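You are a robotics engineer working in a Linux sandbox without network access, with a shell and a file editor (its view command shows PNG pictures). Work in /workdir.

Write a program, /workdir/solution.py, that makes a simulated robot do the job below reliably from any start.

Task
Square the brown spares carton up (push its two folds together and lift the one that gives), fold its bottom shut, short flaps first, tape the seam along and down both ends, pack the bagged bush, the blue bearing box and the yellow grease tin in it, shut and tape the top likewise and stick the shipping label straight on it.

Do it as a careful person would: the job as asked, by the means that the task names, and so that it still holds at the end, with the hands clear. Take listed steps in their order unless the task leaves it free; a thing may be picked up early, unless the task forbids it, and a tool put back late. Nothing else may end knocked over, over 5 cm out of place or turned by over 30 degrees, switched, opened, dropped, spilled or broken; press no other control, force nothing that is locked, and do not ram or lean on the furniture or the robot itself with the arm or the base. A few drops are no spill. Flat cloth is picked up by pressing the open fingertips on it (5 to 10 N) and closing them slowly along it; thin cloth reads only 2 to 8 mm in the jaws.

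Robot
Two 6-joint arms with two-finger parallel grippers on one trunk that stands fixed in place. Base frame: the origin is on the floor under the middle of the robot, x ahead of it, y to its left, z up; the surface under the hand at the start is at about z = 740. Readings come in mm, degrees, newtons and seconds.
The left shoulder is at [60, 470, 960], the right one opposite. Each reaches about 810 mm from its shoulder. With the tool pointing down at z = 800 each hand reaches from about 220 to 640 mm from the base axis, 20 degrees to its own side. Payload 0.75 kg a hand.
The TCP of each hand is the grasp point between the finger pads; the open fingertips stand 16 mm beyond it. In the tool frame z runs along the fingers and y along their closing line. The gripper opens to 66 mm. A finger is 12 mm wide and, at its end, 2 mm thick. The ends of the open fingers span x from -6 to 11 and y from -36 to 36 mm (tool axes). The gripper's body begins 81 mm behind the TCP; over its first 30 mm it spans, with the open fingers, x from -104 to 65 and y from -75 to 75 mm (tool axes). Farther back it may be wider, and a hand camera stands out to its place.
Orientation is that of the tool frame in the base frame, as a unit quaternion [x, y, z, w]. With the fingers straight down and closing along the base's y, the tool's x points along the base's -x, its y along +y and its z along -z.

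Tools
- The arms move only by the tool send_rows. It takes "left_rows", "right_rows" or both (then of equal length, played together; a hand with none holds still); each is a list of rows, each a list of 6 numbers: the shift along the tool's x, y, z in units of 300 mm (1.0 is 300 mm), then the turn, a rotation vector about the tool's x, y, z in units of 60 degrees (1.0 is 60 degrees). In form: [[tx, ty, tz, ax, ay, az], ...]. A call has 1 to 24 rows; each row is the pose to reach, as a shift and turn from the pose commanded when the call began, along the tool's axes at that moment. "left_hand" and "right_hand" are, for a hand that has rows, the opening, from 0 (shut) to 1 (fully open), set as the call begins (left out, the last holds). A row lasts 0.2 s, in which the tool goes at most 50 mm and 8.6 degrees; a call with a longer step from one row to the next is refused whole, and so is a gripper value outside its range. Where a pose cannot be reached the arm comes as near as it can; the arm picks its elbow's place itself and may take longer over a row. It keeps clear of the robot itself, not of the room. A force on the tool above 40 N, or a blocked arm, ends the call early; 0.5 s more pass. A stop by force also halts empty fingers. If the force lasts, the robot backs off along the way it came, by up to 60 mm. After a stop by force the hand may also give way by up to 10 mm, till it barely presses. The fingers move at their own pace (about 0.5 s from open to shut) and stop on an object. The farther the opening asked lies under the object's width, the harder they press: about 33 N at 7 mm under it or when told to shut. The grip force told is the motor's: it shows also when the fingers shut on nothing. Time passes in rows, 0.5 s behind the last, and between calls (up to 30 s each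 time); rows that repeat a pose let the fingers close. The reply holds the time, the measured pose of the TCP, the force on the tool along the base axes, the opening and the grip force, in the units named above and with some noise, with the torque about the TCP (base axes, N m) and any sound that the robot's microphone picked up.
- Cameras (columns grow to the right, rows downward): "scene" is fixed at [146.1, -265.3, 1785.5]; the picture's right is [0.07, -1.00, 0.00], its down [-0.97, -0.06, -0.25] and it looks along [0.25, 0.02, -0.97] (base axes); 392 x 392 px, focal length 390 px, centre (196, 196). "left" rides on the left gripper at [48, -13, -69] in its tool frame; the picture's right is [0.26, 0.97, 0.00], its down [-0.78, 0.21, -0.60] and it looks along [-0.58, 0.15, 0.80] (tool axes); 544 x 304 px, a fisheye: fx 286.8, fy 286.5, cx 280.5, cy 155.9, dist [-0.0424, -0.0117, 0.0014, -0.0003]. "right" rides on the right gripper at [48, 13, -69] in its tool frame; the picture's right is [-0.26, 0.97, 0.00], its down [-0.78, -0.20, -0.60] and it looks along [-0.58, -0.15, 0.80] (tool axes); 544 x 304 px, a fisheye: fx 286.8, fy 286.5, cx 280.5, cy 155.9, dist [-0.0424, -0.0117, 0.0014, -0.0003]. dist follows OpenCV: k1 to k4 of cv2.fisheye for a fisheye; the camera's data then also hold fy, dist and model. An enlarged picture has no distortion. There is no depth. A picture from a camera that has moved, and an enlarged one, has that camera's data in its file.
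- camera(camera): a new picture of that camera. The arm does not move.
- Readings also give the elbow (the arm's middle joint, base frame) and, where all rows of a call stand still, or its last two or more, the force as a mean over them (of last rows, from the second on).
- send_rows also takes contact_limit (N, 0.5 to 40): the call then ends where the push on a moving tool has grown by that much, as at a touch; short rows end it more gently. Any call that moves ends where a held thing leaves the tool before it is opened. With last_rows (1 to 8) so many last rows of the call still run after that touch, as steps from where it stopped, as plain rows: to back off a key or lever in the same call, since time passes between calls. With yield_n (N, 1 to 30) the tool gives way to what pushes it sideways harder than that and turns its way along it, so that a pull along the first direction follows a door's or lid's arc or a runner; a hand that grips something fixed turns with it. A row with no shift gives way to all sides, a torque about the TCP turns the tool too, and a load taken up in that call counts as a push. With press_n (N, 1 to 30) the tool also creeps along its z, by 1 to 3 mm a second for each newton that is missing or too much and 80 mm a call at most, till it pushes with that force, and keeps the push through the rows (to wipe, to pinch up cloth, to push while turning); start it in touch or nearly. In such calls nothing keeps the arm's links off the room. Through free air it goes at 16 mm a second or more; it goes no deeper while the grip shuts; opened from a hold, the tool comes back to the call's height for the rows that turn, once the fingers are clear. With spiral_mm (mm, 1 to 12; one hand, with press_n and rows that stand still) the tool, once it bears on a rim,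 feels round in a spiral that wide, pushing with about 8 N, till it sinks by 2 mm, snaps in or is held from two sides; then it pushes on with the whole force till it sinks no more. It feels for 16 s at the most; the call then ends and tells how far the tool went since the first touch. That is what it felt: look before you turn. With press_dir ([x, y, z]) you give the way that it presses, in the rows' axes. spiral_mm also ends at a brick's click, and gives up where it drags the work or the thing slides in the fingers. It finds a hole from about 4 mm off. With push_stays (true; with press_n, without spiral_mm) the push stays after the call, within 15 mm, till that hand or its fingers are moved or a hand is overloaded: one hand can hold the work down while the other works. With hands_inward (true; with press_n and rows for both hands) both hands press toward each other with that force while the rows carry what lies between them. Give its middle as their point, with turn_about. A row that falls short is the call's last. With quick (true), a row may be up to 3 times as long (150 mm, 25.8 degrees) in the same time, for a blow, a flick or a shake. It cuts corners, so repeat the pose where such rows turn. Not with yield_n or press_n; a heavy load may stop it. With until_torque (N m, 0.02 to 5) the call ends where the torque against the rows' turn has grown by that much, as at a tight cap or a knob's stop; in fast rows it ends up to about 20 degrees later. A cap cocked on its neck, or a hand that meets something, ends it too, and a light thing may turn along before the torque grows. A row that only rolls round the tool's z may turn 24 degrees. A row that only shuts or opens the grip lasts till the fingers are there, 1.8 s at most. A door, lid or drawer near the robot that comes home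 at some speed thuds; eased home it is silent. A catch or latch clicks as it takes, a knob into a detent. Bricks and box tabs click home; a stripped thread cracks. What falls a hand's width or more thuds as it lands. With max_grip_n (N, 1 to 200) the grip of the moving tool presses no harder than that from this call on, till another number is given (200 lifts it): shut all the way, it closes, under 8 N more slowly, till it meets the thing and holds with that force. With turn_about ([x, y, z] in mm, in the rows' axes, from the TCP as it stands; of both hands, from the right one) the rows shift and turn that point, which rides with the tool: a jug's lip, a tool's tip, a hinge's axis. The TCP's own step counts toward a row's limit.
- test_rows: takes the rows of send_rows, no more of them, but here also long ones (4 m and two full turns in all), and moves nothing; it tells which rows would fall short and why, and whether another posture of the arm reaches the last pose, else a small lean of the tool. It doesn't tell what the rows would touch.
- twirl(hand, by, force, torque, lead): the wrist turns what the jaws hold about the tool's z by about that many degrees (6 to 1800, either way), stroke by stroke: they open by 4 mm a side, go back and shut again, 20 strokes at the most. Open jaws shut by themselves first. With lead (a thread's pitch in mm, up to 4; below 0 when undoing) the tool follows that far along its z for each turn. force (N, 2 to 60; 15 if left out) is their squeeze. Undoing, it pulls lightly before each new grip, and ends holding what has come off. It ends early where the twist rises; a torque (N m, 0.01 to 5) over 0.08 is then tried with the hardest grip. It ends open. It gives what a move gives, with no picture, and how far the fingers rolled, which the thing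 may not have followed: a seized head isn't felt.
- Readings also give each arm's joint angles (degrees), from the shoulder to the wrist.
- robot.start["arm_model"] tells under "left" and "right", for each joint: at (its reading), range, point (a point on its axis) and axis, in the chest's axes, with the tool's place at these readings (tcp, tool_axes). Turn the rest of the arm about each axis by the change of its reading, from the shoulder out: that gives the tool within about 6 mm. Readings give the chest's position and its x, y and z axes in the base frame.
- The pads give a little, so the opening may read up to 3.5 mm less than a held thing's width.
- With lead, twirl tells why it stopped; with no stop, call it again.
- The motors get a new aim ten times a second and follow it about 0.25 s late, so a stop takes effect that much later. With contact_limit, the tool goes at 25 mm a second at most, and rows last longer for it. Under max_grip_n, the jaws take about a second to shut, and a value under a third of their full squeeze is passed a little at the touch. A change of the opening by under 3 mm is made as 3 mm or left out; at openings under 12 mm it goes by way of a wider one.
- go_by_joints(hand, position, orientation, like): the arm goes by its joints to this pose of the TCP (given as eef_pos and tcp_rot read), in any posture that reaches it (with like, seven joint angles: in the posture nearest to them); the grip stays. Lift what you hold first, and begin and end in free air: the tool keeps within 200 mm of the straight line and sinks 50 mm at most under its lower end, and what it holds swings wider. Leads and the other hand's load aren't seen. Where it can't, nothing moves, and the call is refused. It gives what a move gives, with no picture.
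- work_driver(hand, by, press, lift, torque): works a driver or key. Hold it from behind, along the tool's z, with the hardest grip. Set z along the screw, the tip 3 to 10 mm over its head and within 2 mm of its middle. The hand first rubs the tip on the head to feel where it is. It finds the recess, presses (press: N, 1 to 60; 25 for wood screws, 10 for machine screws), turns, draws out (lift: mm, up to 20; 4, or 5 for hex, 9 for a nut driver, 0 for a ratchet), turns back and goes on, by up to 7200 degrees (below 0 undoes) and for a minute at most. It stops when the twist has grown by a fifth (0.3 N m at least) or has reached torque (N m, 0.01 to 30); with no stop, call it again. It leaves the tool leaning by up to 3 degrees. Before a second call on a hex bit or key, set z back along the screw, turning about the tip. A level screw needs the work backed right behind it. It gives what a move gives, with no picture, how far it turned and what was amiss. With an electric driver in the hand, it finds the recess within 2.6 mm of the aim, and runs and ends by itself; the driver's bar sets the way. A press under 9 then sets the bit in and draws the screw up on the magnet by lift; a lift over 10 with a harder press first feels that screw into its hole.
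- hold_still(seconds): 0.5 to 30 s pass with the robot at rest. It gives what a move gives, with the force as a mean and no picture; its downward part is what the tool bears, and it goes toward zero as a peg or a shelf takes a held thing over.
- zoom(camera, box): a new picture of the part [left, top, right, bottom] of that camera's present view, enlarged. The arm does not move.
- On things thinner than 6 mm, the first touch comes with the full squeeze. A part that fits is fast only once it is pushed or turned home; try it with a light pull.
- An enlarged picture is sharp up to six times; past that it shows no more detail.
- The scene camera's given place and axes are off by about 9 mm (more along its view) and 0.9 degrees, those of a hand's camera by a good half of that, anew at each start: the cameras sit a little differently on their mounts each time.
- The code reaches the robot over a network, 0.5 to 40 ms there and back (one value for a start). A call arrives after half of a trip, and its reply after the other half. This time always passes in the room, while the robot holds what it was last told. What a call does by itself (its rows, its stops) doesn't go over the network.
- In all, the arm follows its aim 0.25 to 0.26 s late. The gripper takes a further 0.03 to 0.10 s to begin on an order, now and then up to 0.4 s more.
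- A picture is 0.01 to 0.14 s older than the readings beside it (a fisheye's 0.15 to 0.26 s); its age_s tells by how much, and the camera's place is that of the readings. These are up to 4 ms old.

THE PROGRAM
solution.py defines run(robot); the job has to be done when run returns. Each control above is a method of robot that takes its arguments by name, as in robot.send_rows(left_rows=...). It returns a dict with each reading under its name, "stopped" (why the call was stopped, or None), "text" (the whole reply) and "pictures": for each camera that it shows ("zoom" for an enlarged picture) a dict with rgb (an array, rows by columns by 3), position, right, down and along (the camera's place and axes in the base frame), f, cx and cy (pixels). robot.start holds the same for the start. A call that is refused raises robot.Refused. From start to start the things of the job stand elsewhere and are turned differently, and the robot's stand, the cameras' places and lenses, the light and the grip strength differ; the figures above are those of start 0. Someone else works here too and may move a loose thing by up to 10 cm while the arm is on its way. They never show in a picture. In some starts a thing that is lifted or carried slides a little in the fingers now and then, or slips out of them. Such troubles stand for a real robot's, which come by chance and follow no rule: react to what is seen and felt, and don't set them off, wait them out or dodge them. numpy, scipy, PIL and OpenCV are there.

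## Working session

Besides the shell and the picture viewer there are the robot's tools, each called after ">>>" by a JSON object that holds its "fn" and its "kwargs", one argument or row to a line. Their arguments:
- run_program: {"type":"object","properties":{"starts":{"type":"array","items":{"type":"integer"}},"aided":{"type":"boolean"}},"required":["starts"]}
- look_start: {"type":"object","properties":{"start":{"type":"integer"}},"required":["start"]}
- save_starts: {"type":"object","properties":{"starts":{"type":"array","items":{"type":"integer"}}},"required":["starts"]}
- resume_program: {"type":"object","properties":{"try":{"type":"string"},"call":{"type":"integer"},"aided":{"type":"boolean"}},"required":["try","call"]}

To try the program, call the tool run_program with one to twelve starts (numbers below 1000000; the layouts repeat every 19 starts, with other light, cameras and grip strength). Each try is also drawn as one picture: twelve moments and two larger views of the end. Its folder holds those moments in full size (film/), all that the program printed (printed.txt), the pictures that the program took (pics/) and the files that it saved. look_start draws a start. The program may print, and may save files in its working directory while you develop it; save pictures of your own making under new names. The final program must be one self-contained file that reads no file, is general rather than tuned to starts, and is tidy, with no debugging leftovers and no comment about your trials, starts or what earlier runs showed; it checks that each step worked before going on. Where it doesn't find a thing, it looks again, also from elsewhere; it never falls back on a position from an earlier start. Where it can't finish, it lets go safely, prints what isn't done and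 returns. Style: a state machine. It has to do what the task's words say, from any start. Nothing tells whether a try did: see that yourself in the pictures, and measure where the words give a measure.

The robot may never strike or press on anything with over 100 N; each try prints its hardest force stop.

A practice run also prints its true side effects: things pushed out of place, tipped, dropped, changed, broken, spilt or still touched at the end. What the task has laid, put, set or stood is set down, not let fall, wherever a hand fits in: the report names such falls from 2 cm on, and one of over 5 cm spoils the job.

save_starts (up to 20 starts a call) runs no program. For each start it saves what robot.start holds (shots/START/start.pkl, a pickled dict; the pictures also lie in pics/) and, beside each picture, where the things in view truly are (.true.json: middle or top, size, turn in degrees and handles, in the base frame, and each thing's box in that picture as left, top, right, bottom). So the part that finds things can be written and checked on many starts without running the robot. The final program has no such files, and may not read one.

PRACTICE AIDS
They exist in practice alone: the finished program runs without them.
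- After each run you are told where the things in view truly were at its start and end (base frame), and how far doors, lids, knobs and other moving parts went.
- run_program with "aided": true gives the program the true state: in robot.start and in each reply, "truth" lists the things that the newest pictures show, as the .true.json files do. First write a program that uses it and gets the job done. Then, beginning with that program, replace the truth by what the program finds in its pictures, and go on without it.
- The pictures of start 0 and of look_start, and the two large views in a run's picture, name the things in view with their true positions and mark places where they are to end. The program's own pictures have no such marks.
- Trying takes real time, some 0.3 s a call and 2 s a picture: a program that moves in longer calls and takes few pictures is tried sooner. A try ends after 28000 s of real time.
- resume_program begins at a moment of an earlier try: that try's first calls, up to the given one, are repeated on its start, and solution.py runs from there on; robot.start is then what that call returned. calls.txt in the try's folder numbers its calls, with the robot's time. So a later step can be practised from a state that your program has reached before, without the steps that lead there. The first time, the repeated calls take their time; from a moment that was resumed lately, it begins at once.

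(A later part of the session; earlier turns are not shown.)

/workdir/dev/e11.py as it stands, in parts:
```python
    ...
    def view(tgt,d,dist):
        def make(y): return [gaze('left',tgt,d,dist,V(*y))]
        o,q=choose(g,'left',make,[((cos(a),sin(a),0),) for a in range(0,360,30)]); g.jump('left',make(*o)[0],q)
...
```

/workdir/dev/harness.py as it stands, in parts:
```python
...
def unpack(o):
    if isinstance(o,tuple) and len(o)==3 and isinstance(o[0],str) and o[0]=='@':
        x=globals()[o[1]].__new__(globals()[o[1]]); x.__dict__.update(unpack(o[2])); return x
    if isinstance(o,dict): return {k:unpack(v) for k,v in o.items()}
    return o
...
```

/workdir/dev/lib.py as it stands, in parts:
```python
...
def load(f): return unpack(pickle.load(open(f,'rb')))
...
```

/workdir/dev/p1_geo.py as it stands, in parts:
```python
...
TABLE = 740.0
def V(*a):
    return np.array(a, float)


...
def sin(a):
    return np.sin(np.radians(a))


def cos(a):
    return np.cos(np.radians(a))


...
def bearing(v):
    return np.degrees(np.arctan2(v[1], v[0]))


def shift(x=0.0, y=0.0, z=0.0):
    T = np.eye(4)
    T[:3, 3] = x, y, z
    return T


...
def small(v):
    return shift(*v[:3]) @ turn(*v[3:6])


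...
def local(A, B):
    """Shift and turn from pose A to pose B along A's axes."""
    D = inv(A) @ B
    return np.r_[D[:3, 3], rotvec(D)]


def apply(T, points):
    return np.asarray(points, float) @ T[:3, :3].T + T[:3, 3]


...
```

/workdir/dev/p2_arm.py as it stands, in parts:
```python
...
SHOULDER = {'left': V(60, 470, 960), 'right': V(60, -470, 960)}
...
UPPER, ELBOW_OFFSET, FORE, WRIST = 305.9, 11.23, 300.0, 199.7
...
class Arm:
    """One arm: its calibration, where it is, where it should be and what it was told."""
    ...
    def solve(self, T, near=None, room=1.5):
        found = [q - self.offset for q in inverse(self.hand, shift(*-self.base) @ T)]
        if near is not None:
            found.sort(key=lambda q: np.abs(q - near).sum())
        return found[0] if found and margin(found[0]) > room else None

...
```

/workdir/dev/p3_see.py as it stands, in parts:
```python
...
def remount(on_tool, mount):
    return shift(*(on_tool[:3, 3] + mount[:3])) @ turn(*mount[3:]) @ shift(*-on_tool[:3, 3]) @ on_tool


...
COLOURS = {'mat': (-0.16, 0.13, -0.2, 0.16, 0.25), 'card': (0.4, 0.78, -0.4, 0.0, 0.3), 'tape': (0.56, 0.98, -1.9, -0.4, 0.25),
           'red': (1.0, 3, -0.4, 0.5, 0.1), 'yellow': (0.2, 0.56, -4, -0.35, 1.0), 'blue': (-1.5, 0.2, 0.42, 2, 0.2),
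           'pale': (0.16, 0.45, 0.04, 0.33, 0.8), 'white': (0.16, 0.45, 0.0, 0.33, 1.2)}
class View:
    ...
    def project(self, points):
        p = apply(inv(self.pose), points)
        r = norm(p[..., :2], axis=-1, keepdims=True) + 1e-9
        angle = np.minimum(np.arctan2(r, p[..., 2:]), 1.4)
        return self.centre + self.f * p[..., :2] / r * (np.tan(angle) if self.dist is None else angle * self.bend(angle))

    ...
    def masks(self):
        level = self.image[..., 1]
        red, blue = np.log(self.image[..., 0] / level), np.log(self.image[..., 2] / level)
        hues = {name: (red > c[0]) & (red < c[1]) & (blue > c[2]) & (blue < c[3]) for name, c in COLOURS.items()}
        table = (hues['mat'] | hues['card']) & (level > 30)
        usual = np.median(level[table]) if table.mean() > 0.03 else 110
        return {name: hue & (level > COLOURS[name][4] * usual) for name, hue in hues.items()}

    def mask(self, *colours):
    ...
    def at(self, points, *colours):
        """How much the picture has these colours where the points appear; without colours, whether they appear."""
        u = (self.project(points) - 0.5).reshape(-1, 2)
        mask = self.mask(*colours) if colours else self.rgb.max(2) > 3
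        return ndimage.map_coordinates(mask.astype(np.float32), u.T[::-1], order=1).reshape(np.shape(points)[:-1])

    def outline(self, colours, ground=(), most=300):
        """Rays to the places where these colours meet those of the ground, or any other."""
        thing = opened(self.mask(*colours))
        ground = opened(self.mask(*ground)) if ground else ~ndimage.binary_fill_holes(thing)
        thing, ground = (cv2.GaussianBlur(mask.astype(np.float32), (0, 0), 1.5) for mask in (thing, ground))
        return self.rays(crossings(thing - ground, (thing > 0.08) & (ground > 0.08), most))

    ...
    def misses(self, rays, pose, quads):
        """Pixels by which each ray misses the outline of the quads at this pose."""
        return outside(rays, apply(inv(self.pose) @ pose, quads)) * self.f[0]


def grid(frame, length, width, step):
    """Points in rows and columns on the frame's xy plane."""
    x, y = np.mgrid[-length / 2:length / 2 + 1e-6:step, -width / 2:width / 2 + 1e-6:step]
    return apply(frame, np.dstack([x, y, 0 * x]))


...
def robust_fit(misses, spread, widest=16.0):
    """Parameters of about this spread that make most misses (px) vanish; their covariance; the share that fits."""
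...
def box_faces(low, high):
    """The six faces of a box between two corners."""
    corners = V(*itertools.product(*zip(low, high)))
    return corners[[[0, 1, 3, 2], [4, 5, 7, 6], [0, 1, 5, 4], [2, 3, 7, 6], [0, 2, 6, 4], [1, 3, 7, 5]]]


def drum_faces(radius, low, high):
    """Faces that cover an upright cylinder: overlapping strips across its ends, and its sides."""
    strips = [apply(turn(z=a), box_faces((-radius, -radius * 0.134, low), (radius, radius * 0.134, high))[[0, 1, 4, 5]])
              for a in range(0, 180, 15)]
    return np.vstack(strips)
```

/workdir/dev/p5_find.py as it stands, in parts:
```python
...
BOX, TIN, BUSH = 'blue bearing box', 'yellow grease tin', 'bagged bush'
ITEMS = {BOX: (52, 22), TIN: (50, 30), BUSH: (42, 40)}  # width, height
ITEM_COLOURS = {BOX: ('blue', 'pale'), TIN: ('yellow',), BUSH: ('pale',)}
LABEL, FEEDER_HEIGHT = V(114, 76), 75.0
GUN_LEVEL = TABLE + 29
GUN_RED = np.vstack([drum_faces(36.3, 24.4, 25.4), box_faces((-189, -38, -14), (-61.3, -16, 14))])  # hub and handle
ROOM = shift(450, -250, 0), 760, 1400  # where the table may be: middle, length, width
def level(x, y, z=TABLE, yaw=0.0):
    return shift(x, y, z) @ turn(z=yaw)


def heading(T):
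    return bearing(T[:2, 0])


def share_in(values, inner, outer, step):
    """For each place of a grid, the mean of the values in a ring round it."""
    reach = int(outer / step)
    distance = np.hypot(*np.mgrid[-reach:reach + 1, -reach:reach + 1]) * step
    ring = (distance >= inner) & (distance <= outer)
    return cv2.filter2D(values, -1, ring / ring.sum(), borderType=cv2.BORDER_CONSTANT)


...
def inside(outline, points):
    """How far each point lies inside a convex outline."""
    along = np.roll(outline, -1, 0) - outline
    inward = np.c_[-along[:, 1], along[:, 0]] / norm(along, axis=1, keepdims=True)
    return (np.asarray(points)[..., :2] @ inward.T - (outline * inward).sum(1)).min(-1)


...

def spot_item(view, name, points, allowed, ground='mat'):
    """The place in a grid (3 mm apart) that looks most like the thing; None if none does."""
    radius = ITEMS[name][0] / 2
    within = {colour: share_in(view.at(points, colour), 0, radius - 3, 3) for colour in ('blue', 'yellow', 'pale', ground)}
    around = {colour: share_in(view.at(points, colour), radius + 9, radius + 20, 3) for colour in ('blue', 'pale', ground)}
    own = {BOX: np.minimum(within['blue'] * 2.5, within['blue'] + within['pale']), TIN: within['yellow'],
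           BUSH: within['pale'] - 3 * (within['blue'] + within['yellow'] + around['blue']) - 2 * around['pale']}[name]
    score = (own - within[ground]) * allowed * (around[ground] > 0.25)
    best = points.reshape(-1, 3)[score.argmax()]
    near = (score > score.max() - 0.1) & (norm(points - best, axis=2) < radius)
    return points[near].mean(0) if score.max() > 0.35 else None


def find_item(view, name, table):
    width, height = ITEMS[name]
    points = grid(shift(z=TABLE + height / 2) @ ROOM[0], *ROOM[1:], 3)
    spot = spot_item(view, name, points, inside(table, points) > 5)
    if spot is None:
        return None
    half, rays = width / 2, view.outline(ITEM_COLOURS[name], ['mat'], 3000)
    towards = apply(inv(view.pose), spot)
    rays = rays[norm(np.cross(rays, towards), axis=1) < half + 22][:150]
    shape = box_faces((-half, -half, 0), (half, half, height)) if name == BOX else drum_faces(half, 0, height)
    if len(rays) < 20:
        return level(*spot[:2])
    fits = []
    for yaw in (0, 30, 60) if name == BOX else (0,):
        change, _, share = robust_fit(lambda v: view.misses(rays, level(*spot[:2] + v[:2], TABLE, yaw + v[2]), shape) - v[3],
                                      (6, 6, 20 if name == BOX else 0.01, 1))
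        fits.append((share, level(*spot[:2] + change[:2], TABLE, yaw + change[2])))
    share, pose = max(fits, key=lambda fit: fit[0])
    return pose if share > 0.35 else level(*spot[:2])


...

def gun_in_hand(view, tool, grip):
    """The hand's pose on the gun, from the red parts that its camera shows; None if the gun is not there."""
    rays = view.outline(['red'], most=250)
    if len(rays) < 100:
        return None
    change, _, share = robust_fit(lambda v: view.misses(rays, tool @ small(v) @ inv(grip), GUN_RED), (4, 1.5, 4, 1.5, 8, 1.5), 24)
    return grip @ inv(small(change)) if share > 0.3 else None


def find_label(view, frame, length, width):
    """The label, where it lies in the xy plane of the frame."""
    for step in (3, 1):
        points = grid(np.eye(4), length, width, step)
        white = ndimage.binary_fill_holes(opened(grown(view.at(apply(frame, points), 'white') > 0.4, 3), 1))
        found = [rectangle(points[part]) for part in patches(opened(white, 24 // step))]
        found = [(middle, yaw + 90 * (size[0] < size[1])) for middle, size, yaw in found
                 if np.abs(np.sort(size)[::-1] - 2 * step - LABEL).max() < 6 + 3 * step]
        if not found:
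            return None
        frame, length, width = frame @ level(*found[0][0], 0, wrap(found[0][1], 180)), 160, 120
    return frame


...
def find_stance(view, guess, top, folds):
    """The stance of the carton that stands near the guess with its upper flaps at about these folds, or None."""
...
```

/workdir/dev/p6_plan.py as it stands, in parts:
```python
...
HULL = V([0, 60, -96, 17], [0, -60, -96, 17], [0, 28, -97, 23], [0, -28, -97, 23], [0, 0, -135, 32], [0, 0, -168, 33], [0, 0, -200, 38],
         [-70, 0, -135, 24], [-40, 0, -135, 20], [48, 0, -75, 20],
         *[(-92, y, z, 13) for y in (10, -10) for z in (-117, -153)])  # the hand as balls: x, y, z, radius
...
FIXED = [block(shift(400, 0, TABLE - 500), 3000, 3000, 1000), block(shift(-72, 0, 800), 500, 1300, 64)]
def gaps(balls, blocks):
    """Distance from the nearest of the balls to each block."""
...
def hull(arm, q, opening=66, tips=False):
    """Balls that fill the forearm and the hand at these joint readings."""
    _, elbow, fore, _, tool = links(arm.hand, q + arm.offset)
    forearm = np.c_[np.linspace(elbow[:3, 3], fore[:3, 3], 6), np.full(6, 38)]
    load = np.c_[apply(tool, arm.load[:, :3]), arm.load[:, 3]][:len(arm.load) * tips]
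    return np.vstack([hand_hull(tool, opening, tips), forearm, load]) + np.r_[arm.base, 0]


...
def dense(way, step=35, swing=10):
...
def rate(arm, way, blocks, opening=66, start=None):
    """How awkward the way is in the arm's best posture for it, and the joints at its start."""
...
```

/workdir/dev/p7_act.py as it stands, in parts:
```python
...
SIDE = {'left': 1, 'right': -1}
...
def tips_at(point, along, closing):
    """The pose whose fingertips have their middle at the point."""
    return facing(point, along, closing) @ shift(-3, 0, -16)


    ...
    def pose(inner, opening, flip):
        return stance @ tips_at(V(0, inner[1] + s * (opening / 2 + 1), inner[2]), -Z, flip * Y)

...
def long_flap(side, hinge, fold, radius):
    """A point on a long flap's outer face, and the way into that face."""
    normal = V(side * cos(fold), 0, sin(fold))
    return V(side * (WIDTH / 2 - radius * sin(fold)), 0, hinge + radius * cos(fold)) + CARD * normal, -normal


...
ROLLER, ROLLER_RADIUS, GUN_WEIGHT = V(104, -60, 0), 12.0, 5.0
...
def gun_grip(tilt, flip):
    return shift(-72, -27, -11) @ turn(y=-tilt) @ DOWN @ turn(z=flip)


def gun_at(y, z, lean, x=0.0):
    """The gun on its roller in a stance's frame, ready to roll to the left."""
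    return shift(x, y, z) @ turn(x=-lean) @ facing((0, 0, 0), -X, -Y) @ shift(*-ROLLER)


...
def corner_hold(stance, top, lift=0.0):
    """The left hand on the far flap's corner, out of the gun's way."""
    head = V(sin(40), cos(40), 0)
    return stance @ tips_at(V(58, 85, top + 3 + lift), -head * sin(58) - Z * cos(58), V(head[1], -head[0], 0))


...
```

View /workdir/tmp/a.png

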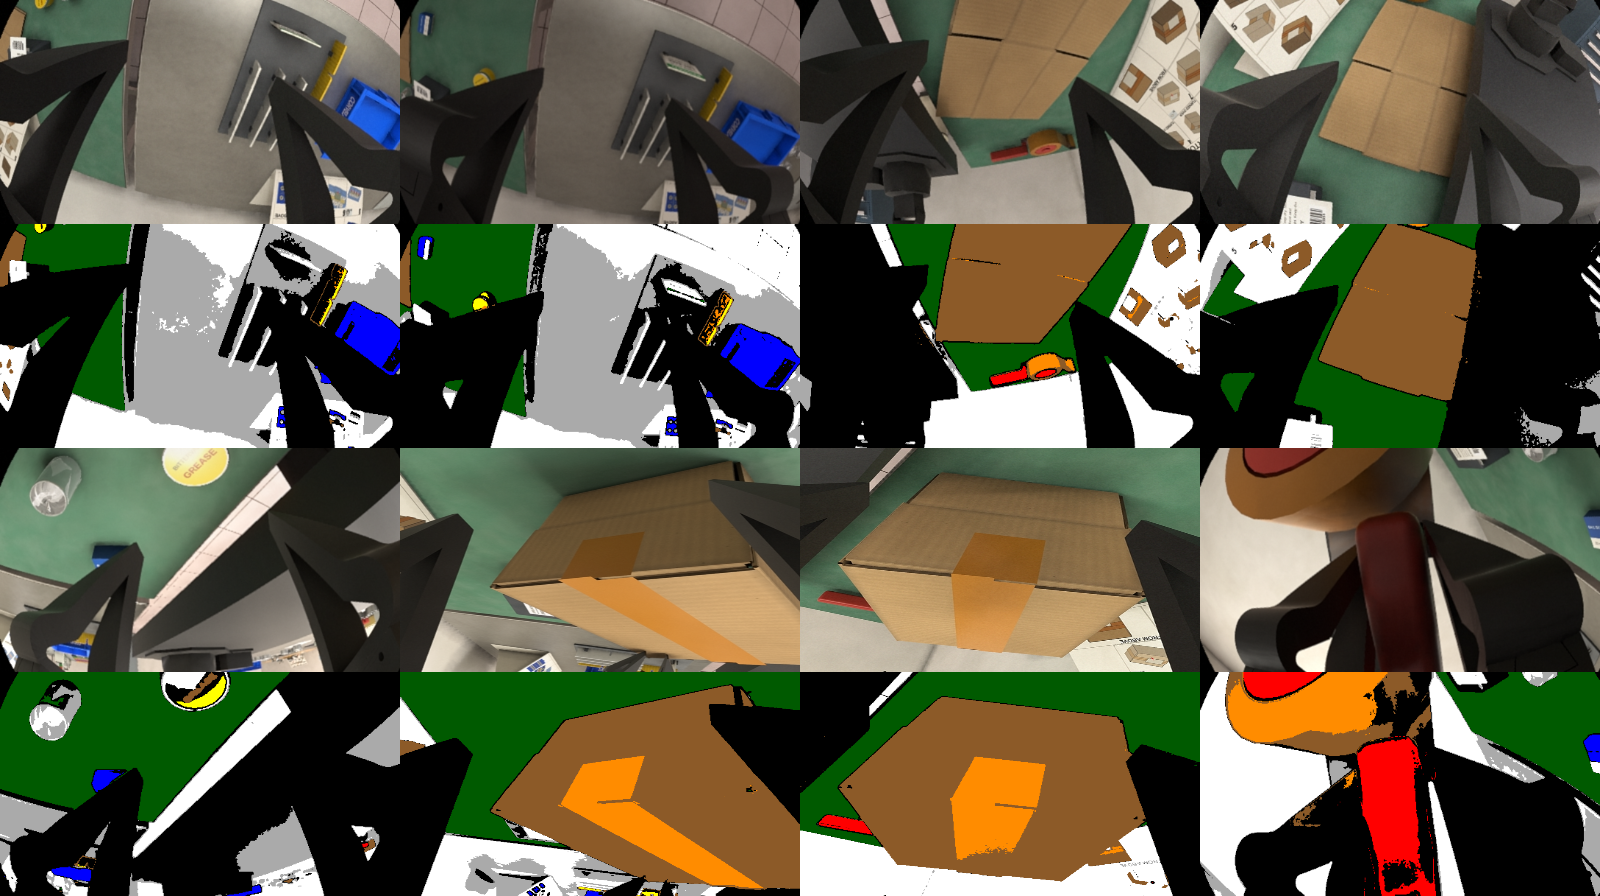

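```bash
cd /workdir; python3 - <<'E'
s=open('dev/p3_see.py').read()
s=s.replace("""        return {name: hue & (level > COLOURS[name][4] * usual) for name, hue in hues.items()}
""","""        masks = {name: hue & (level > COLOURS[name][4] * usual) for name, hue in hues.items()}
        return dict(masks, bright=(level > 0.6 * usual) & ~masks['mat'] & ~masks['card'])
""")
open('dev/p3_see.py','w').write(s)
s=open('dev/p5_find.py').read()
s=s.replace("ITEM_COLOURS = {BOX: ('blue', 'pale'), TIN: ('yellow',), BUSH: ('pale',)}\n","")
a=s.index("def spot_item"); b=s.index("    if spot is None:")
s=s[:a]+'''def spot_item(view, name, points, allowed=True, ground='mat'):
    """The place in a grid (3 mm apart) that looks most like the thing; None if none does."""
    def share(inner, outer, *colours):
        return share_in(view.at(points, *colours), inner, outer, 3)

    radius = ITEMS[name][0] / 2
    ring = radius + 9, radius + 20
    if name == BUSH:
        like = (share(0, radius, 'pale') > 0.3) & (share(0, 45, 'blue', 'yellow') < 0.02) & (share(*ring, 'pale') < 0.2)
    else:
        like = share(0, radius, 'blue' if name == BOX else 'yellow') > 0.15
    score = share(0, radius, 'bright', 'blue') * (like & allowed & (share(*ring, ground) > (0.5 if name == BUSH else 0.25)))
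    best = points.reshape(-1, 3)[score.argmax()]
    near = (score > score.max() - 0.1) & (norm(points - best, axis=2) < radius)
    return points[near].mean(0) if score.max() > 0.45 else None


def find_item(view, name, table, near=None):
    width, height = ITEMS[name]
    area = (shift(z=TABLE) @ ROOM[0], *ROOM[1:]) if near is None else (level(*near[:2, 3]), 330, 330)
    points = grid(shift(z=height / 2) @ area[0], *area[1:], 3)
    spot = spot_item(view, name, points, inside(table, points) > 15)
'''+s[b:]
s=s.replace("view.outline(ITEM_COLOURS[name], ['mat'], 3000)","view.outline(['bright', 'blue'], ['mat'], 3000)")
open('dev/p5_find.py','w').write(s)
E
python3 tmp/ft.py | grep -E "blue|yello|bagge" | cut -c1-130; grep -E "INHAND" runs/050_start13/log.txt; cat > tmp/f2.py <<'E'
exec(open('/workdir/dev/lib.py').read())
def ld(f):
    v=load('runs/'+f+'.pkl')
    if not hasattr(v,'balance'): v.balance=V(1.35,1,1.28)
    return v
n,g,st=pickle.load(open('runs/050_start13/ck_taped.pkl','rb')); g=unpack(g); arm=g['arm']['right']; H=st['H']
for k in ('r0','r1','r2'):
    v=ld('050_start13/'+k); tool=v.pose@inv(remount(v.on_tool,arm.mount)); t0=time.time(); h=gun_in_hand(v,tool,H)
    print(k,local(H,h),'roller off',apply(H@inv(h),ROLLER)-ROLLER,round(time.time()-t0,1))
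for f in sorted(glob.glob('runs/054*/g2.pkl')):
    v=load(f); n,g,st=pickle.load(open(f[:-6]+'ck_cal.pkl','rb')); arm=unpack(g)['arm']['right']; tool=v.pose@inv(remount(v.on_tool,arm.mount)); h=gun_in_hand(v,tool,H)
    print(f[9:],None if h is None else (local(H,h),apply(H@inv(h),ROLLER)-ROLLER))
table=V([130,-900],[830,-900],[830,340],[130,340])
for f,n in (('h_yelr',TIN),('h_blul',BOX),('h_blur',BOX),('h_bagl',BUSH),('h_bagr',BUSH)):
    v=ld('051_start13/'+f); t=[t for t in v.truth if t['name']==n]; P=find_item(v,n,table,shift(*t[0]['centre']) if t else None); print(f,P is not None and (P[:2,3],heading(P)),t and (t[0]['centre'],t[0]['yaw']))
for f,top,folds in (('034_start13/a',191.3,(0,0,0,0)),('034_start13/b',191.3,(50,0,50,0)),('034_start13/d',191.3,(90,0,90,0)),('034_start13/e',191.3,(90,)*4),('050_start13/top',191.3,(90,)*4),('051_start13/b',109,(0,)*4),('051_start13/c_blu',109,(0,)*4),('053_start13/hs',191.3,(90,)*4)):
    v=ld(f); t={t['name'][20:]:V(*t['centre']) for t in getattr(v,'truth',[]) if 'centre' in t}
    if 'left wall' in t and 'right wall' in t: print(f,'true',((t['left wall']+t['right wall'])/2)[:2],round(bearing(t['left wall']-t['right wall'])-90,1))
    else: print(f)
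    t0=time.time(); find_stance(v,level(330,-160,740,22),top,folds); find_stance(v,level(400,-260,740,10),top,folds); print('  ',round(time.time()-t0,1))
E
python3 tmp/f2.py
```

```text
   blue  ['ps:[-1 -1] -0', 'zblu:[-2 -1] 1', 'pl:none', 'k03l:none', 'k06l:[ 1 -4] 0'] 0.9
   yello ['ps:[-2 -2] -0', 'zyel:[-3 -2] -0', 'pl:[ 15 -12] 0', 'k03l:none', 'k06l:none'] 0.7
   bagge ['ps:[-4 -3] -0', 'zbag:[-4 -3] -0', 'pl:none', 'k03l:none', 'k06l:none'] 1.1
   blue  ['ps:[ 4 -6] -1', 'zblu:[ 4 -6] -1', 'pl:none', 'k03l:none', 'k06l:[ 0 25] 2'] 1.2
   yello ['ps:[ 4 -4] -0', 'zyel:[ 3 -5] 0', 'pl:[ 2 -2] 0', 'k03l:none', 'k06l:none'] 0.7
   bagge ['ps:[ 3 -5] 0', 'zbag:[ 2 -5] 0', 'pl:[ 2 -1] 0', 'k03l:none', 'k06l:[ 2 21] 0'] 1.0
   blue  ['ps:[-2 -1] 0', 'zblu:[-2 -1] 0', 'pl:none', 'k03l:none', 'k06l:none'] 0.7
   yello ['ps:[ 0 -1] 0', 'zyel:[ 0 -1] 0', 'pl:[ 4 -2] -0', 'k03l:none', 'k06l:none'] 0.6
   bagge ['ps:[-2 -2] -0', 'zbag:[-3 -1] 0', 'pl:none', 'k03l:none', 'k06l:none'] 0.9
   blue  ['ps:[-3 -1] 0', 'zblu:[-3  0] 0', 'pl:[0 0] 0', 'k03l:none', 'k06l:none'] 1.0
   yello ['ps:[-2  2] 0', 'zyel:[-4  1] 0', 'pl:[-9  1] -0', 'k03l:none', 'k06l:none'] 1.3
   bagge ['ps:[-3 -1] 0', 'zbag:[-3 -1] -0', 'pl:none', 'k03l:none', 'k06l:none'] 1.1
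   blue  ['ps:[0 0] -1', 'zblu:[0 1] -1', 'pl:[-1  1] -1', 'k03l:none', 'k06l:[-4 -1] -2'] 0.9
   yello ['ps:[0 1] 0', 'zyel:[0 1] -0', 'pl:[-1  0] 0', 'k03l:none', 'k06l:none'] 0.7
   bagge ['ps:[0 0] 0', 'zbag:[-1  1] -0', 'pl:[ 0 -2] 0', 'k03l:none', 'k06l:[ -22 -102] 0'] 1.1
   blue  ['ps:[-1  2] -0', 'zblu:[-1  2] 1', 'pl:none', 'k03l:none', 'k06l:none'] 0.7
   yello ['ps:[-3  0] -0', 'zyel:[-4  0] -0', 'pl:none', 'k03l:none', 'k06l:none'] 0.7
   bagge ['ps:[-1  0] 0', 'zbag:[-2  0] 0', 'pl:[13 17] -0', 'k03l:none', 'k06l:none'] 1.5
   INHAND scene mid [ 2.   8.4 -4.4] handle [ 4.5 -3.9 -1.1] roller~ [-1.7 26.8 -9.4] w 23.5 27.6 q [ 23. -19. 117.  13.  27. -16.]
   INHAND scene mid [ 6.6  1.9 -4.9] handle [ 6.2  6.3 -3.9] roller~ [ 7.3 -4.8 -6.3] w 22.4 28.3 q [ 93.  52.  51. -75.  92.  32.]
   INHAND scene mid [ 8.5 -2.2 -5.9] handle [ 9.5 -2.5  6. ] roller~ [  7.   -1.8 -23.8] w 21.8 27.9 q [-35.  14. 144.  99.  23.  40.]
r0 [  1.3   2.3 -12.    0.5  -7.7  -1.8] roller off [ 3.1 -3.5 13.5] 0.2
r1 [  0.3   0.2 -12.7  -2.6  -8.    3.8] roller off [ 7.2 14.9 15.1] 0.2
r2 [  1.7   3.6 -13.7   0.4 -12.1  -5.3] roller off [ -0.2 -11.7  24.1] 0.2
start1/g2.pkl (array([  5.5,   7.2, -10.9,  -2.1,  -2.7,  -0.3]), array([ 2. , 10.2, -4.5]))
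start10/g2.pkl (array([  3.7,   2.2, -10.7,   1.5,  -7.2,  -0.6]), array([ 0.9, -1.6, 12.1]))
start12/g2.pkl (array([  3.4,   8. , -11.3,  -0.2,  -7.7,  -2. ]), array([ 1.4,  3. , 12.1]))
start14/g2.pkl (array([  2.1,   7.7, -11.9,   0.8,  -8. ,  -0.8]), array([ 2.8,  4.2, 14.4]))
start8/g2.pkl (array([  4.1,   7.2, -15.9,  -0.6,  -8.7,  -1. ]), array([ 4.2,  5.6, 11.6]))
h_yelr (array([249.,  64.]), np.float64(0.0)) ([261.0, 49.0, 755.0], -103.0)
h_blul (array([278.2, 239.3]), np.float64(20.66968190892359)) ([284.0, 238.0, 751.0], -159.0)
h_blur (array([299.3,  40.8]), np.float64(0.391498570682036)) ([304.0, 39.0, 751.0], -90.0)
h_bagl (array([372.2, 114.3]), np.float64(5.1991595037378526e-05)) ([369.0, 117.0, 760.0], 138.0)
h_bagr (array([314.6,  38.1]), np.float64(-6.627904139236957e-05)) ([302.0, 41.0, 760.0], 138.0)
034_start13/a
   STANCE [ 336.7 -175.1] 26.4 share 0.99 400
   STANCE [ 336.7 -175.1] 26.4 share 0.99 400
   6.5
034_start13/b
   STANCE [ 341.2 -172.8] 28.4 share 0.82 400
   STANCE [ 341.3 -172.7] 28.4 share 0.82 400
   6.6
034_start13/d
   STANCE [ 349.2 -175.7] 31.0 share 0.96 400
   STANCE [ 349.2 -175.7] 31.0 share 0.96 400
   6.5Traceback (most recent call last):
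  File "/workdir/tmp/f2.py", line 17, in <module>
    v=ld(f); t={t['name'][20:]:V(*t['centre']) for t in getattr(v,'truth',[]) if 'centre' in t}
  File "/workdir/tmp/f2.py", line 3, in ld
    v=load('runs/'+f+'.pkl')
  File "<string>", line 6, in load
FileNotFoundError: [Errno 2] No such file or directory: 'runs/034_start13/e.pkl'
```

```bash
cd /workdir; cat > tmp/f3.py <<'E'
exec(open('/workdir/tmp/f2.py').read().split("for k in ('r0'")[0])
def draw(v,G,c,im):
    a=np.linspace(0,360,60)
    for P in (np.c_[36.3*cos(a),36.3*sin(a),0*a+25.4],np.c_[53*cos(a),53*sin(a),0*a+24.5],np.c_[53*cos(a),53*sin(a),0*a-24.5],*[np.vstack([np.linspace(q[i],q[(i+1)%4],12) for i in range(4)]) for q in GUN_RED[-6:]]):
        cv2.polylines(im,[(v.project(apply(G,P))*1.5).astype(np.int32)],False,c,1)
ims=[]
for f,ck in (('054_start14/g2','054_start14/ck_cal'),('054_start10/g2','054_start10/ck_cal'),('050_start13/r0','050_start13/ck_taped'),('050_start13/r1','050_start13/ck_taped')):
    v=ld(f); arm=unpack(pickle.load(open('runs/'+ck+'.pkl','rb'))[1])['arm']['right']; tool=v.pose@inv(remount(v.on_tool,arm.mount)); h=gun_in_hand(v,tool,H)
    im=cv2.resize(v.rgb[:,:,::-1],None,fx=1.5,fy=1.5); draw(v,tool@inv(H),(255,255,0),im); draw(v,tool@inv(h),(0,255,0),im)
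    for u in v.project(apply(v.pose,v.outline(['red'],most=250))): cv2.circle(im,(u*1.5).astype(int),1,(255,255,255),-1)
    ims.append(im)
cv2.imwrite('tmp/a.png',np.vstack([np.hstack(ims[:2]),np.hstack(ims[2:])]))
E
python3 tmp/f3.py
```

```text
(no output)
```

View /workdir/tmp/a.png

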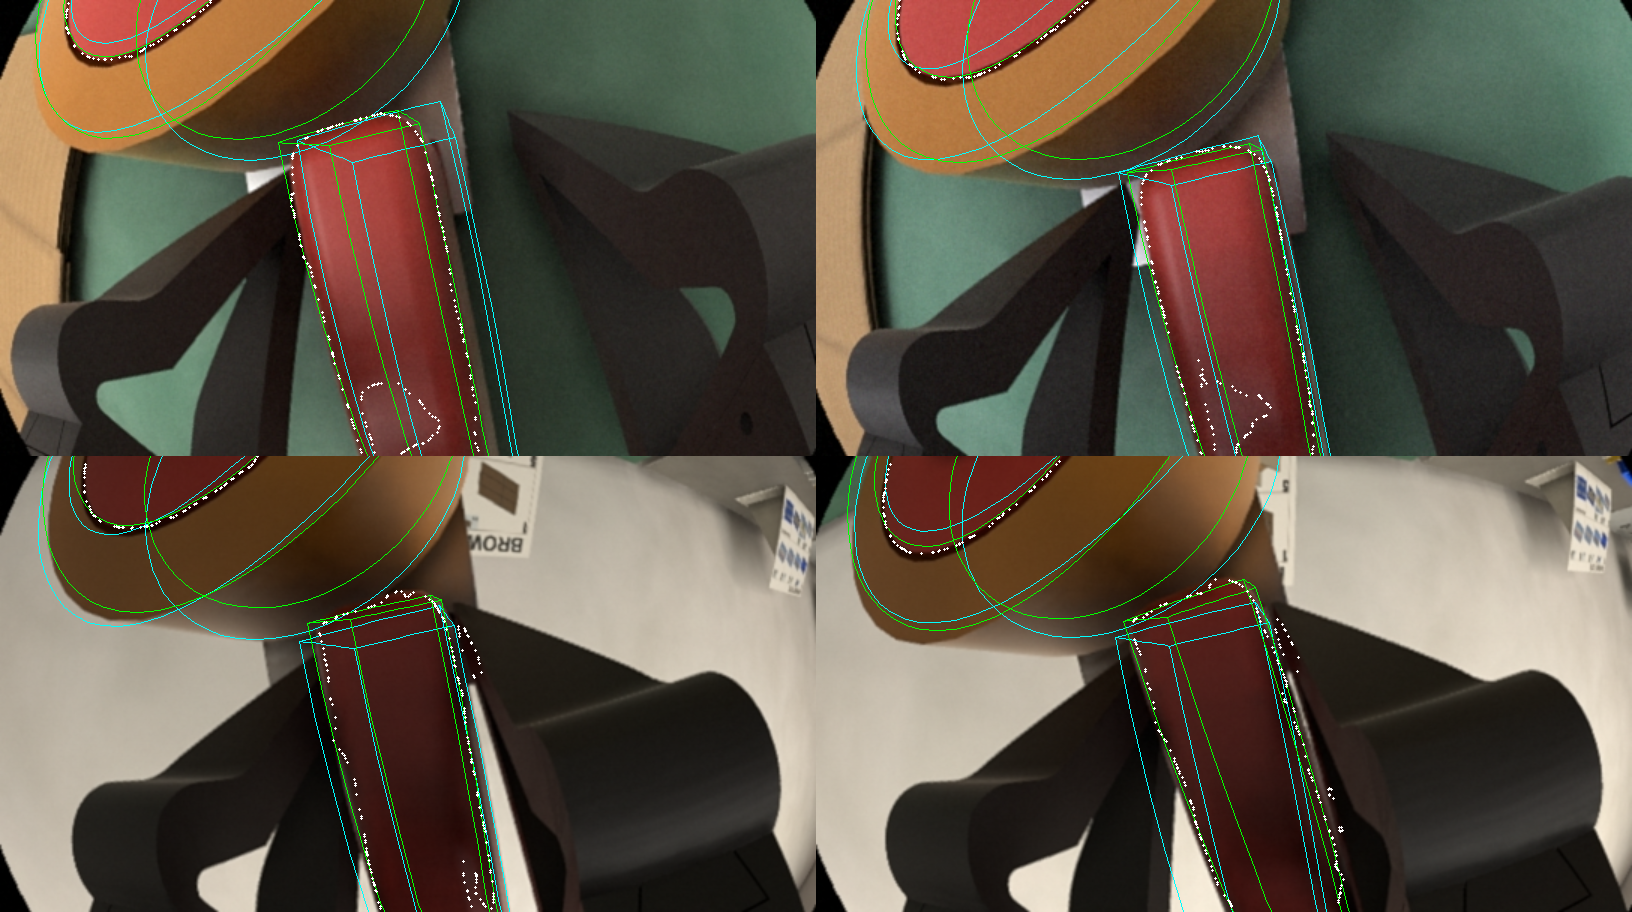

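```bash
cd /workdir; cat > tmp/f4.py <<'E'
exec(open('/workdir/tmp/f2.py').read().split("for k in ('r0'")[0])
D=[]
for f in sorted(glob.glob('runs/054*/g[12].pkl'))+['runs/050_start13/r%d.pkl'%i for i in range(3)]:
    v=ld(f[5:-4]); arm=unpack(pickle.load(open(f[:-6]+('ck_cal.pkl' if '054' in f else 'ck_taped.pkl'),'rb'))[1])['arm']['right']; tool=v.pose@inv(remount(v.on_tool,arm.mount))
    G=tool@shift(z=60*('g1' in f))@inv(H); a=v.outline(['red'],most=3000); b=v.outline(['tape','card'],['mat','pale'],most=3000)
    a=a[v.misses(a,G,drum_faces(36,24,26))<35][:100]; b=b[np.abs(v.misses(b,G,drum_faces(53,-24,24)))<35][:100]
    D.append((f,v,G,a,b,tool))
def res(d,G,p): return np.r_[d[1].misses(d[3],G,drum_faces(p[0],24,p[1])),d[1].misses(d[4],G,drum_faces(p[2],-24,p[3]))]
p=V(36.3,25.4,53,24.5); T=[d for d in D if '054' in d[0]]
for it in range(6):
    P=[d[2]@small(robust_fit(lambda x:res(d,d[2]@small(x),p),(6,6,1.5,.3,.3,1),24)[0]) for d in T]
    p=least_squares(lambda p:np.concatenate([res(d,G,p) for d,G in zip(T,P)]),p,loss='cauchy',f_scale=1,max_nfev=8).x
print(p)
for d in D:
    if 'g1' in d[0]: continue
    c,cov,sh=robust_fit(lambda x:res(d,d[5]@small(x)@inv(H),p),(4,4 if '054' in d[0] else 1.5,2,1,8,1.5),24); h=H@inv(small(c))
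    print(d[0][9:],len(d[3]),len(d[4]),c,np.sqrt(np.diag(cov)),round(sh,2),'roller',apply(H@inv(h),ROLLER)-ROLLER)
E
python3 tmp/f4.py
```

```text
[35.8 23.4 53.1 24.6]
start1/g2.pkl 100 100 [-4.9 -3.5  0.8  0.5 -0.5 -0.2] [0.2 0.5 0.3 0.3 0.3 0.4] 0.92 roller [-3.2  4.8 -5.1]
start10/g2.pkl 100 100 [-3.3  0.5 -0.4 -0.8  0.8  0.8] [0.2 0.6 0.2 0.3 0.3 0.4] 0.81 roller [-3.8 -3.8  0.9]
start12/g2.pkl 100 73 [-1.7 -0.4 -3.   0.1 -1.  -1.7] [0.2 0.5 0.2 0.3 0.3 0.3] 0.71 roller [-2.1  5.1 -1.1]
start14/g2.pkl 100 100 [-1.1 -0.5 -0.9  0.3  1.  -1.3] [0.2 0.6 0.2 0.3 0.2 0.4] 0.74 roller [-1.   4.4  3.3]
start8/g2.pkl 100 100 [-2.  -2.8  1.5 -0.7  0.9 -0.1] [0.2 0.5 0.2 0.2 0.3 0.3] 0.84 roller [-1.1  2.1  0.9]
start13/r0.pkl 100 100 [-0.5  0.1  1.2 -0.5 -2.1  0.1] [0.2 0.5 0.3 0.3 0.4 0.3] 0.68 roller [ 0.4 -1.1 -7.5]
start13/r1.pkl 100 100 [-1.  -2.3 -0.   0.9 -1.6 -3. ] [0.2 0.6 0.3 0.4 0.3 0.4] 0.8 roller [ 0.9 11.6 -4.9]
start13/r2.pkl 100 100 [ 0.3  1.1  2.5 -0.8 -0.   1.5] [0.1 0.6 0.4 0.3 0.2 0.3] 0.9 roller [ 0.7 -6.3 -2.1]
```

```bash
cd /workdir; python3 - <<'E'
s=open('dev/p5_find.py').read()
a=s.index("def gun_in_hand"); b=s.index("def find_label")
s=s[:a]+'''def gun_in_hand(view, tool, grip):
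    """The hand's pose on the gun, from the hub and the roll that its camera shows; None if they are not near."""
    parts = []
    for rays, shape in ((view.outline(['red'], most=3000), GUN_HUB), (view.outline(['tape', 'card'], ['mat', 'pale'], 3000), GUN_ROLL)):
        parts.append((rays[np.abs(view.misses(rays, tool @ inv(grip), shape)) < 50][:100], shape))
    if len(parts[0][0]) < 50:
        return None
    change, _, share = robust_fit(lambda v: np.concatenate([view.misses(rays, tool @ small(v) @ inv(grip), shape) for rays, shape in parts]),
                                  (4, 1.5, 3, 1, 8, 1.5), 30)
    return grip @ inv(small(change)) if share > 0.4 else None


'''+s[b:]
s=s.replace("GUN_RED = np.vstack([drum_faces(36.3, 24.4, 25.4), box_faces((-189, -38, -14), (-61.3, -16, 14))])  # hub and handle",
"GUN_HUB, GUN_ROLL = drum_faces(35.8, 23.4, 24.2), drum_faces(53.1, -24, 24.6)\nGUN_RED = np.vstack([GUN_HUB, box_faces((-189, -37.5, -14), (-61.3, -16.5, 13.5))])  # hub and handle")
open('dev/p5_find.py','w').write(s)
s=open('tmp/f2.py').read().replace(",('034_start13/e',191.3,(90,)*4)","").replace("; find_stance(v,level(400,-260,740,10),top,folds)","")
s=s[:s.index("for f in sorted(glob.glob('runs/054*")]+s[s.index("for f,top,folds"):]
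open('tmp/f5.py','w').write(s)
E
python3 tmp/f5.py; grep -h WALLS runs/034_start13/log.txt | head -3; grep -h "^\[" runs/034_start13/log.txt | head; ls runs/019*/*.pkl | head -20 | tr '\n' ' '
```

```text
r0 [ 0.3 -0.5 -1.3  0.3  1.9  0.1] roller off [ 0.7 -0.7 -6.9] 0.2
r1 [ 1.2  2.   1.4 -0.3  1.8  2.6] roller off [-0.4  9.2 -4.4] 0.3
r2 [-0.3 -0.8 -2.6  0.7  0.1 -1.6] roller off [ 0.6 -6.3 -2.5] 0.3
034_start13/a
   STANCE [ 336.7 -175.1] 26.4 share 0.99 400
   0.3
034_start13/b
   STANCE [ 341.2 -172.8] 28.4 share 0.82 400
   0.2
034_start13/d
   STANCE [ 349.2 -175.7] 31.0 share 0.96 400
   0.3
050_start13/top
   STANCE [ 348.1 -174.3] 31.7 share 0.70 400
   0.4
051_start13/b
   STANCE [ 354.6 -184.5] 24.9 share 1.00 400
   0.3
051_start13/c_blu
   STANCE [ 354.7 -184.5] 24.9 share 1.00 400
   0.2
053_start13/hs true [ 351.5 -187.5] 30.2
   STANCE [ 346.1 -186.3] 30.5 share 0.75 400
   0.3
   WALLS right wall=[ 395. -288.  897.] left wall=[289. -68. 912.] back wall=[ 423. -147.  904.]
runs/019_start13/ck_sq.pkl 
```

```bash
cd /workdir; cat > tmp/fe.py <<'E'
exec(open('/workdir/dev/lib.py').read())
L,R=Arm('left'),Arm('right'); H=gun_grip(35,180)
def reach(arm,way): return max(norm(T[:3,3]-T[:3,2]*WRIST-SHOULDER[arm.hand]) for T in dense(way))
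def longway(S,hinge,hand,lean):
    s=SIDE[hand]
    points=[long_flap(s,hinge,fold,radius)[0]+V(s*out,30-s*20,3*sin(fold)) for fold,radius,out in ((-12,78,8),(10,70,8),(50,62,2),(90,64,0))]
    points.insert(0,points[0]+V(0,s*20,55))
    if hand=='left': points+=[V(14,85,hinge+80),V(0,85,hinge+6)]
    return [S@tips_at(p,V(0,-s*sin(lean),-cos(lean)),s*X) for p in points]
def c(arm,way,op): return '%3d/%3d'%(min(rate(arm,way,[],op)[0],999),reach(arm,way))
for yaw in (22,29,36):
  for x in (330,370,410):
    for y in (-140,-180,-220):
        S=level(x,y,TABLE,yaw); row=[]
        for top in (191.3,109):
            off=135.7
            st=[(-off-50,top+25,5),(-off-25,top-60,5),(-off,top-60,5),(-off,top+12,8),(10,top+12,18),(105,top+12,50),(off+6,top+8,62),(off,top-60,62),(off+6,top-55,25),(175,top-55,50),(165,top+50,30)]
            row+=[c(R,[S@gun_at(*p)@H for p in st],22),c(L,longway(S,top-3.7,'left',55),0),c(R,longway(S,top-3.7,'right',48),0),c(L,[corner_hold(S,top)],20),'|']
        print(yaw,x,y,*row)
E
python3 tmp/fe.py
```

```text
22 330 -140 999/644  96/530  21/385  11/492 | 999/630 999/507  22/367  11/484 |
22 330 -180 999/605  51/559  22/363  10/521 | 999/591 999/539  22/345  11/513 |
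22 330 -220  66/566  45/590  23/345  10/550 | 999/551 999/572  23/326  12/543 |
22 370 -140 999/644  73/553  21/416  11/521 | 999/631  97/532  22/400  11/513 |
22 370 -180 999/605  48/581  22/396  10/548 | 999/591 117/563  22/379  12/541 |
22 370 -220  63/567 999/611  22/379  12/576 | 999/551 104/594  22/362  18/569 |
22 410 -140 999/647  53/579  22/448  10/552 | 999/634  74/559  23/434  13/544 |
22 410 -180 999/608 999/606  22/430  12/577 | 999/594  90/588  23/414  19/570 |
22 410 -220  57/570 999/635  22/415 999/604 | 999/555 999/618  23/399 999/597 |
29 330 -140 999/610  91/513  22/397  11/464 | 999/596 134/490  22/380  10/455 |
29 330 -180  65/571  61/543  22/375  10/493 | 999/556  91/522  22/358  10/485 |
29 330 -220  53/533  41/574  23/357   9/524 | 117/516  74/556  23/339  10/516 |
29 370 -140 999/608  83/535  22/428  10/492 | 999/594 999/513  23/413  10/483 |
29 370 -180  58/569  55/564  22/409  10/519 | 999/554 999/545  23/392  11/511 |
29 370 -220  50/530  42/595  23/392   9/549 | 103/514  94/577  23/375  12/541 |
29 410 -140 999/609  51/559  23/461  10/521 | 999/594 999/539  24/446  11/513 |
29 410 -180  51/570  45/587  23/443  10/547 | 999/555 999/569  24/428  12/540 |
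29 410 -220  45/531 999/617  22/428  11/575 |  99/515  92/600  24/412  18/568 |
36 330 -140  60/574  48/500  22/409  10/439 | 999/559  83/482  23/393   9/429 |
36 330 -180  51/535  35/532  23/388  10/469 | 107/519  55/519  23/371   9/460 |
36 330 -220  42/497  23/568  23/370   9/501 | 102/480  41/557  23/352  10/493 |
36 370 -140  51/570  58/521  23/441  10/465 | 999/554  79/498  24/426   9/456 |
36 370 -180  46/531  41/550  22/421  10/494 | 100/515  58/534  23/405  10/486 |
36 370 -220  39/493  30/583  22/405   9/524 | 104/475  52/571  23/388  10/516 |
36 410 -140  44/568  62/543  24/474  10/494 | 103/553  95/522  25/460  10/485 |
36 410 -180  40/530  42/572  23/456   9/521 |  90/513  74/553  24/441  10/513 |
36 410 -220  36/491  65/603  23/440   9/550 |  98/474  63/588  24/425  11/542 |
```

```bash
cd /workdir; cat > tmp/fe2.py <<'E'
exec(open('/workdir/tmp/fe.py').read().split('for yaw')[0])
for S in (level(345,-190,TABLE,31),level(380,-200,TABLE,34)):
    top=109; off=135.7
    st=[(-off-50,top+25,5),(-off-25,top-60,5),(-off,top-60,5),(-off,top+12,8),(10,top+12,18),(105,top+12,50),(off+6,top+8,62),(off,top-60,62),(off+6,top-55,25),(175,top-55,50),(165,top+50,30)]
    near=None
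    for p in st:
        T=S@gun_at(*p)@H; q=R.solve(T,near if near is not None else V(20,-20,117,13,27,-16),-90); near=q; b=hull(R,q,22); g=[gaps(b[i:i+1],FIXED) for i in range(len(b))]; g=np.array(g)
        print(V(*p),q.round(),'tcp',T[:3,3].round(),'gaps',g.min(0).round(),g.argmin(0))
    for lean in (48,55):
      near=V(-30,40,60,50,60,0)
      for T in longway(S,top-3.7,'left',lean):
        q=L.solve(T,near,-90); near=q; b=hull(L,q,0); g=np.array([gaps(b[i:i+1],FIXED) for i in range(len(b))])
        print('L',lean,q.round(),'tcp',T[:3,3].round(),'gaps',g.min(0).round(),g.argmin(0))
print(HULL)
E
python3 tmp/fe2.py
```

```text
[-185.7  134.     5. ] [  8. -16. 125.  44.  23. -59.] tcp [ 459. -359. 1052.] gaps [296. 283.] [9 9]
[-160.7   49.     5. ] [  13.   -9.  137.  101.   12. -115.] tcp [ 446. -337.  967.] gaps [211. 217.] [9 9]
[-135.7   49.     5. ] [  19.  -10.  138.  112.    7. -123.] tcp [ 433. -316.  967.] gaps [211. 207.] [9 9]
[-135.7  121.     8. ] [ 23. -19. 130.  10.  13. -21.] tcp [ 429. -308. 1040.] gaps [284. 254.] [9 9]
[ 10. 121.  18.] [ 65.  -9. 123. -66.  42.  67.] tcp [ 337. -156. 1039.] gaps [282. 206.] [9 9]
[105. 121.  50.] [ 90.  28.  87. -71.  79.  57.] tcp [242.   3. 999.] gaps [232. 140.] [0 0]
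[141.7 117.   62. ] [ 95.  44.  67. -74.  89.  46.] tcp [209.  57. 969.] gaps [185.  93.] [0 0]
[135.7  49.   62. ] [ 94.  50.  71. -74.  86.  54.] tcp [212.  52. 901.] gaps [117.  25.] [0 0]
[141.7  54.   25. ] [ 85.  18. 104. -70.  59.  81.] tcp [259. -25. 967.] gaps [211. 119.] [9 9]
[175.  54.  50.] [ 94.  45.  70. -70.  82.  58.] tcp [206.  63. 932.] gaps [165.  73.] [0 0]
[165. 159.  30.] [ 89.  18.  84. -62.  73.  59.] tcp [ 239.    8. 1068.] gaps [311. 219.] [9 9]
L 48 [57. 37. 61.  3. 34. -3.] tcp [421. -98. 988.] gaps [243. 241.] [9 9]
L 48 [57. 44. 59.  3. 29. -4.] tcp [ 431. -115.  933.] gaps [188. 217.] [9 1]
L 48 [60. 44. 59. -2. 28.  2.] tcp [ 407. -129.  928.] gaps [183. 195.] [9 9]
L 48 [ 65.  47.  60. -10.  26.  12.] tcp [ 371. -151.  903.] gaps [158. 151.] [9 9]
L 48 [ 67.  50.  61. -16.  22.  20.] tcp [ 353. -162.  865.] gaps [119. 113.] [9 1]
L 48 [ 69.  30.  84. -21.  20.  27.] tcp [ 308. -101.  938.] gaps [193. 128.] [9 9]
L 48 [ 71.  37.  86. -43.  12.  51.] tcp [ 296. -109.  864.] gaps [119.  67.] [9 9]
L 55 [57. 34. 70.  4. 21. -5.] tcp [420. -96. 987.] gaps [231. 233.] [9 9]
L 55 [57. 42. 67.  6. 16. -6.] tcp [ 431. -114.  932.] gaps [176. 206.] [9 1]
L 55 [60. 42. 68. -4. 15.  4.] tcp [ 406. -128.  927.] gaps [171. 186.] [9 1]
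L 55 [ 65.  45.  68. -21.  13.  24.] tcp [ 370. -150.  902.] gaps [146. 143.] [9 1]
L 55 [ 67.  49.  68. -38.  11.  42.] tcp [ 352. -161.  864.] gaps [107. 102.] [9 1]
L 55 [ 69.  29.  90. -51.  11.  56.] tcp [ 307. -100.  937.] gaps [181. 117.] [9 9]
L 55 [  71.   37.   92. -106.   10.  114.] tcp [ 295. -107.  863.] gaps [107.  59.] [9 9]
[-185.7  134.     5. ] [  5.  -8. 117.  50.  28. -69.] tcp [ 503. -362. 1052.] gaps [296. 316.] [9 9]
[-160.7   49.     5. ] [   9.   -2.  129.   90.   18. -109.] tcp [ 489. -342.  967.] gaps [211. 255.] [9 9]
[-135.7   49.     5. ] [  14.   -3.  130.   95.   14. -111.] tcp [ 475. -321.  967.] gaps [211. 243.] [9 9]
[-135.7  121.     8. ] [ 17. -12. 124.  37.  16. -53.] tcp [ 470. -313. 1040.] gaps [284. 283.] [9 9]
[ 10. 121.  18.] [  57.   -9.  122.  116.  -33. -120.] tcp [ 371. -166. 1039.] gaps [282. 221.] [9 9]
[105. 121.  50.] [  87.   23.   94.  106.  -73. -122.] tcp [267. -13. 999.] gaps [232. 140.] [0 0]
[141.7 117.   62. ] [  92.   39.   78.  104.  -83. -131.] tcp [232.  40. 969.] gaps [185.  93.] [0 0]
[135.7  49.   62. ] [  92.   45.   81.  103.  -81. -122.] tcp [235.  35. 901.] gaps [117.  25.] [0 0]
[141.7  54.   25. ] [  81.   15.  109.  106.  -53. -100.] tcp [285. -40. 967.] gaps [211. 123.] [9 9]
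[175.  54.  50.] [  92.   39.   80.  107.  -76. -119.] tcp [228.  45. 932.] gaps [165.  73.] [0 0]
[165. 159.  30.] [  85.   14.   90.  117.  -66. -123.] tcp [ 264.   -8. 1068.] gaps [311. 219.] [9 9]
L 48 [56. 43. 51.  0. 38. -1.] tcp [ 451. -104.  988.] gaps [243. 262.] [9 9]
L 48 [56. 50. 47.  0. 34. -1.] tcp [ 462. -120.  933.] gaps [188. 237.] [ 9 19]
L 48 [59. 51. 48. -3. 34.  4.] tcp [ 439. -136.  928.] gaps [183. 218.] [9 1]
L 48 [ 63.  53.  48. -10.  32.  13.] tcp [ 404. -160.  903.] gaps [158. 175.] [9 1]
L 48 [ 65.  57.  48. -14.  28.  18.] tcp [ 386. -172.  865.] gaps [119. 136.] [9 1]
L 48 [ 67.  34.  76. -20.  24.  26.] tcp [ 339. -114.  938.] gaps [193. 144.] [9 9]
L 48 [ 69.  41.  78. -36.  16.  43.] tcp [ 327. -121.  864.] gaps [119.  90.] [9 9]
L 55 [56. 39. 62.  1. 24. -1.] tcp [ 450. -103.  987.] gaps [231. 253.] [9 9]
L 55 [56. 47. 58.  1. 20. -1.] tcp [ 462. -119.  932.] gaps [176. 228.] [9 1]
L 55 [59. 47. 58. -6. 20.  7.] tcp [ 438. -135.  927.] gaps [171. 207.] [9 1]
L 55 [ 63.  50.  58. -18.  18.  22.] tcp [ 403. -159.  902.] gaps [146. 164.] [9 1]
L 55 [ 65.  54.  58. -29.  16.  33.] tcp [ 385. -171.  864.] gaps [107. 126.] [9 1]
L 55 [ 67.  33.  82. -43.  14.  48.] tcp [ 338. -112.  937.] gaps [181. 135.] [9 9]
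L 55 [ 69.  41.  84. -85.  11.  93.] tcp [ 326. -120.  863.] gaps [107.  84.] [9 9]
[[   0.   60.  -96.   17.]
 [   0.  -60.  -96.   17.]
 [   0.   28.  -97.   23.]
 [   0.  -28.  -97.   23.]
 [   0.    0. -135.   32.]
 [   0.    0. -168.   33.]
 [   0.    0. -200.   38.]
 [ -70.    0. -135.   24.]
 [ -40.    0. -135.   20.]
 [  48.    0.  -75.   20.]
 [ -92.   10. -117.   13.]
 [ -92.   10. -153.   13.]
 [ -92.  -10. -117.   13.]
 [ -92.  -10. -153.   13.]]
```

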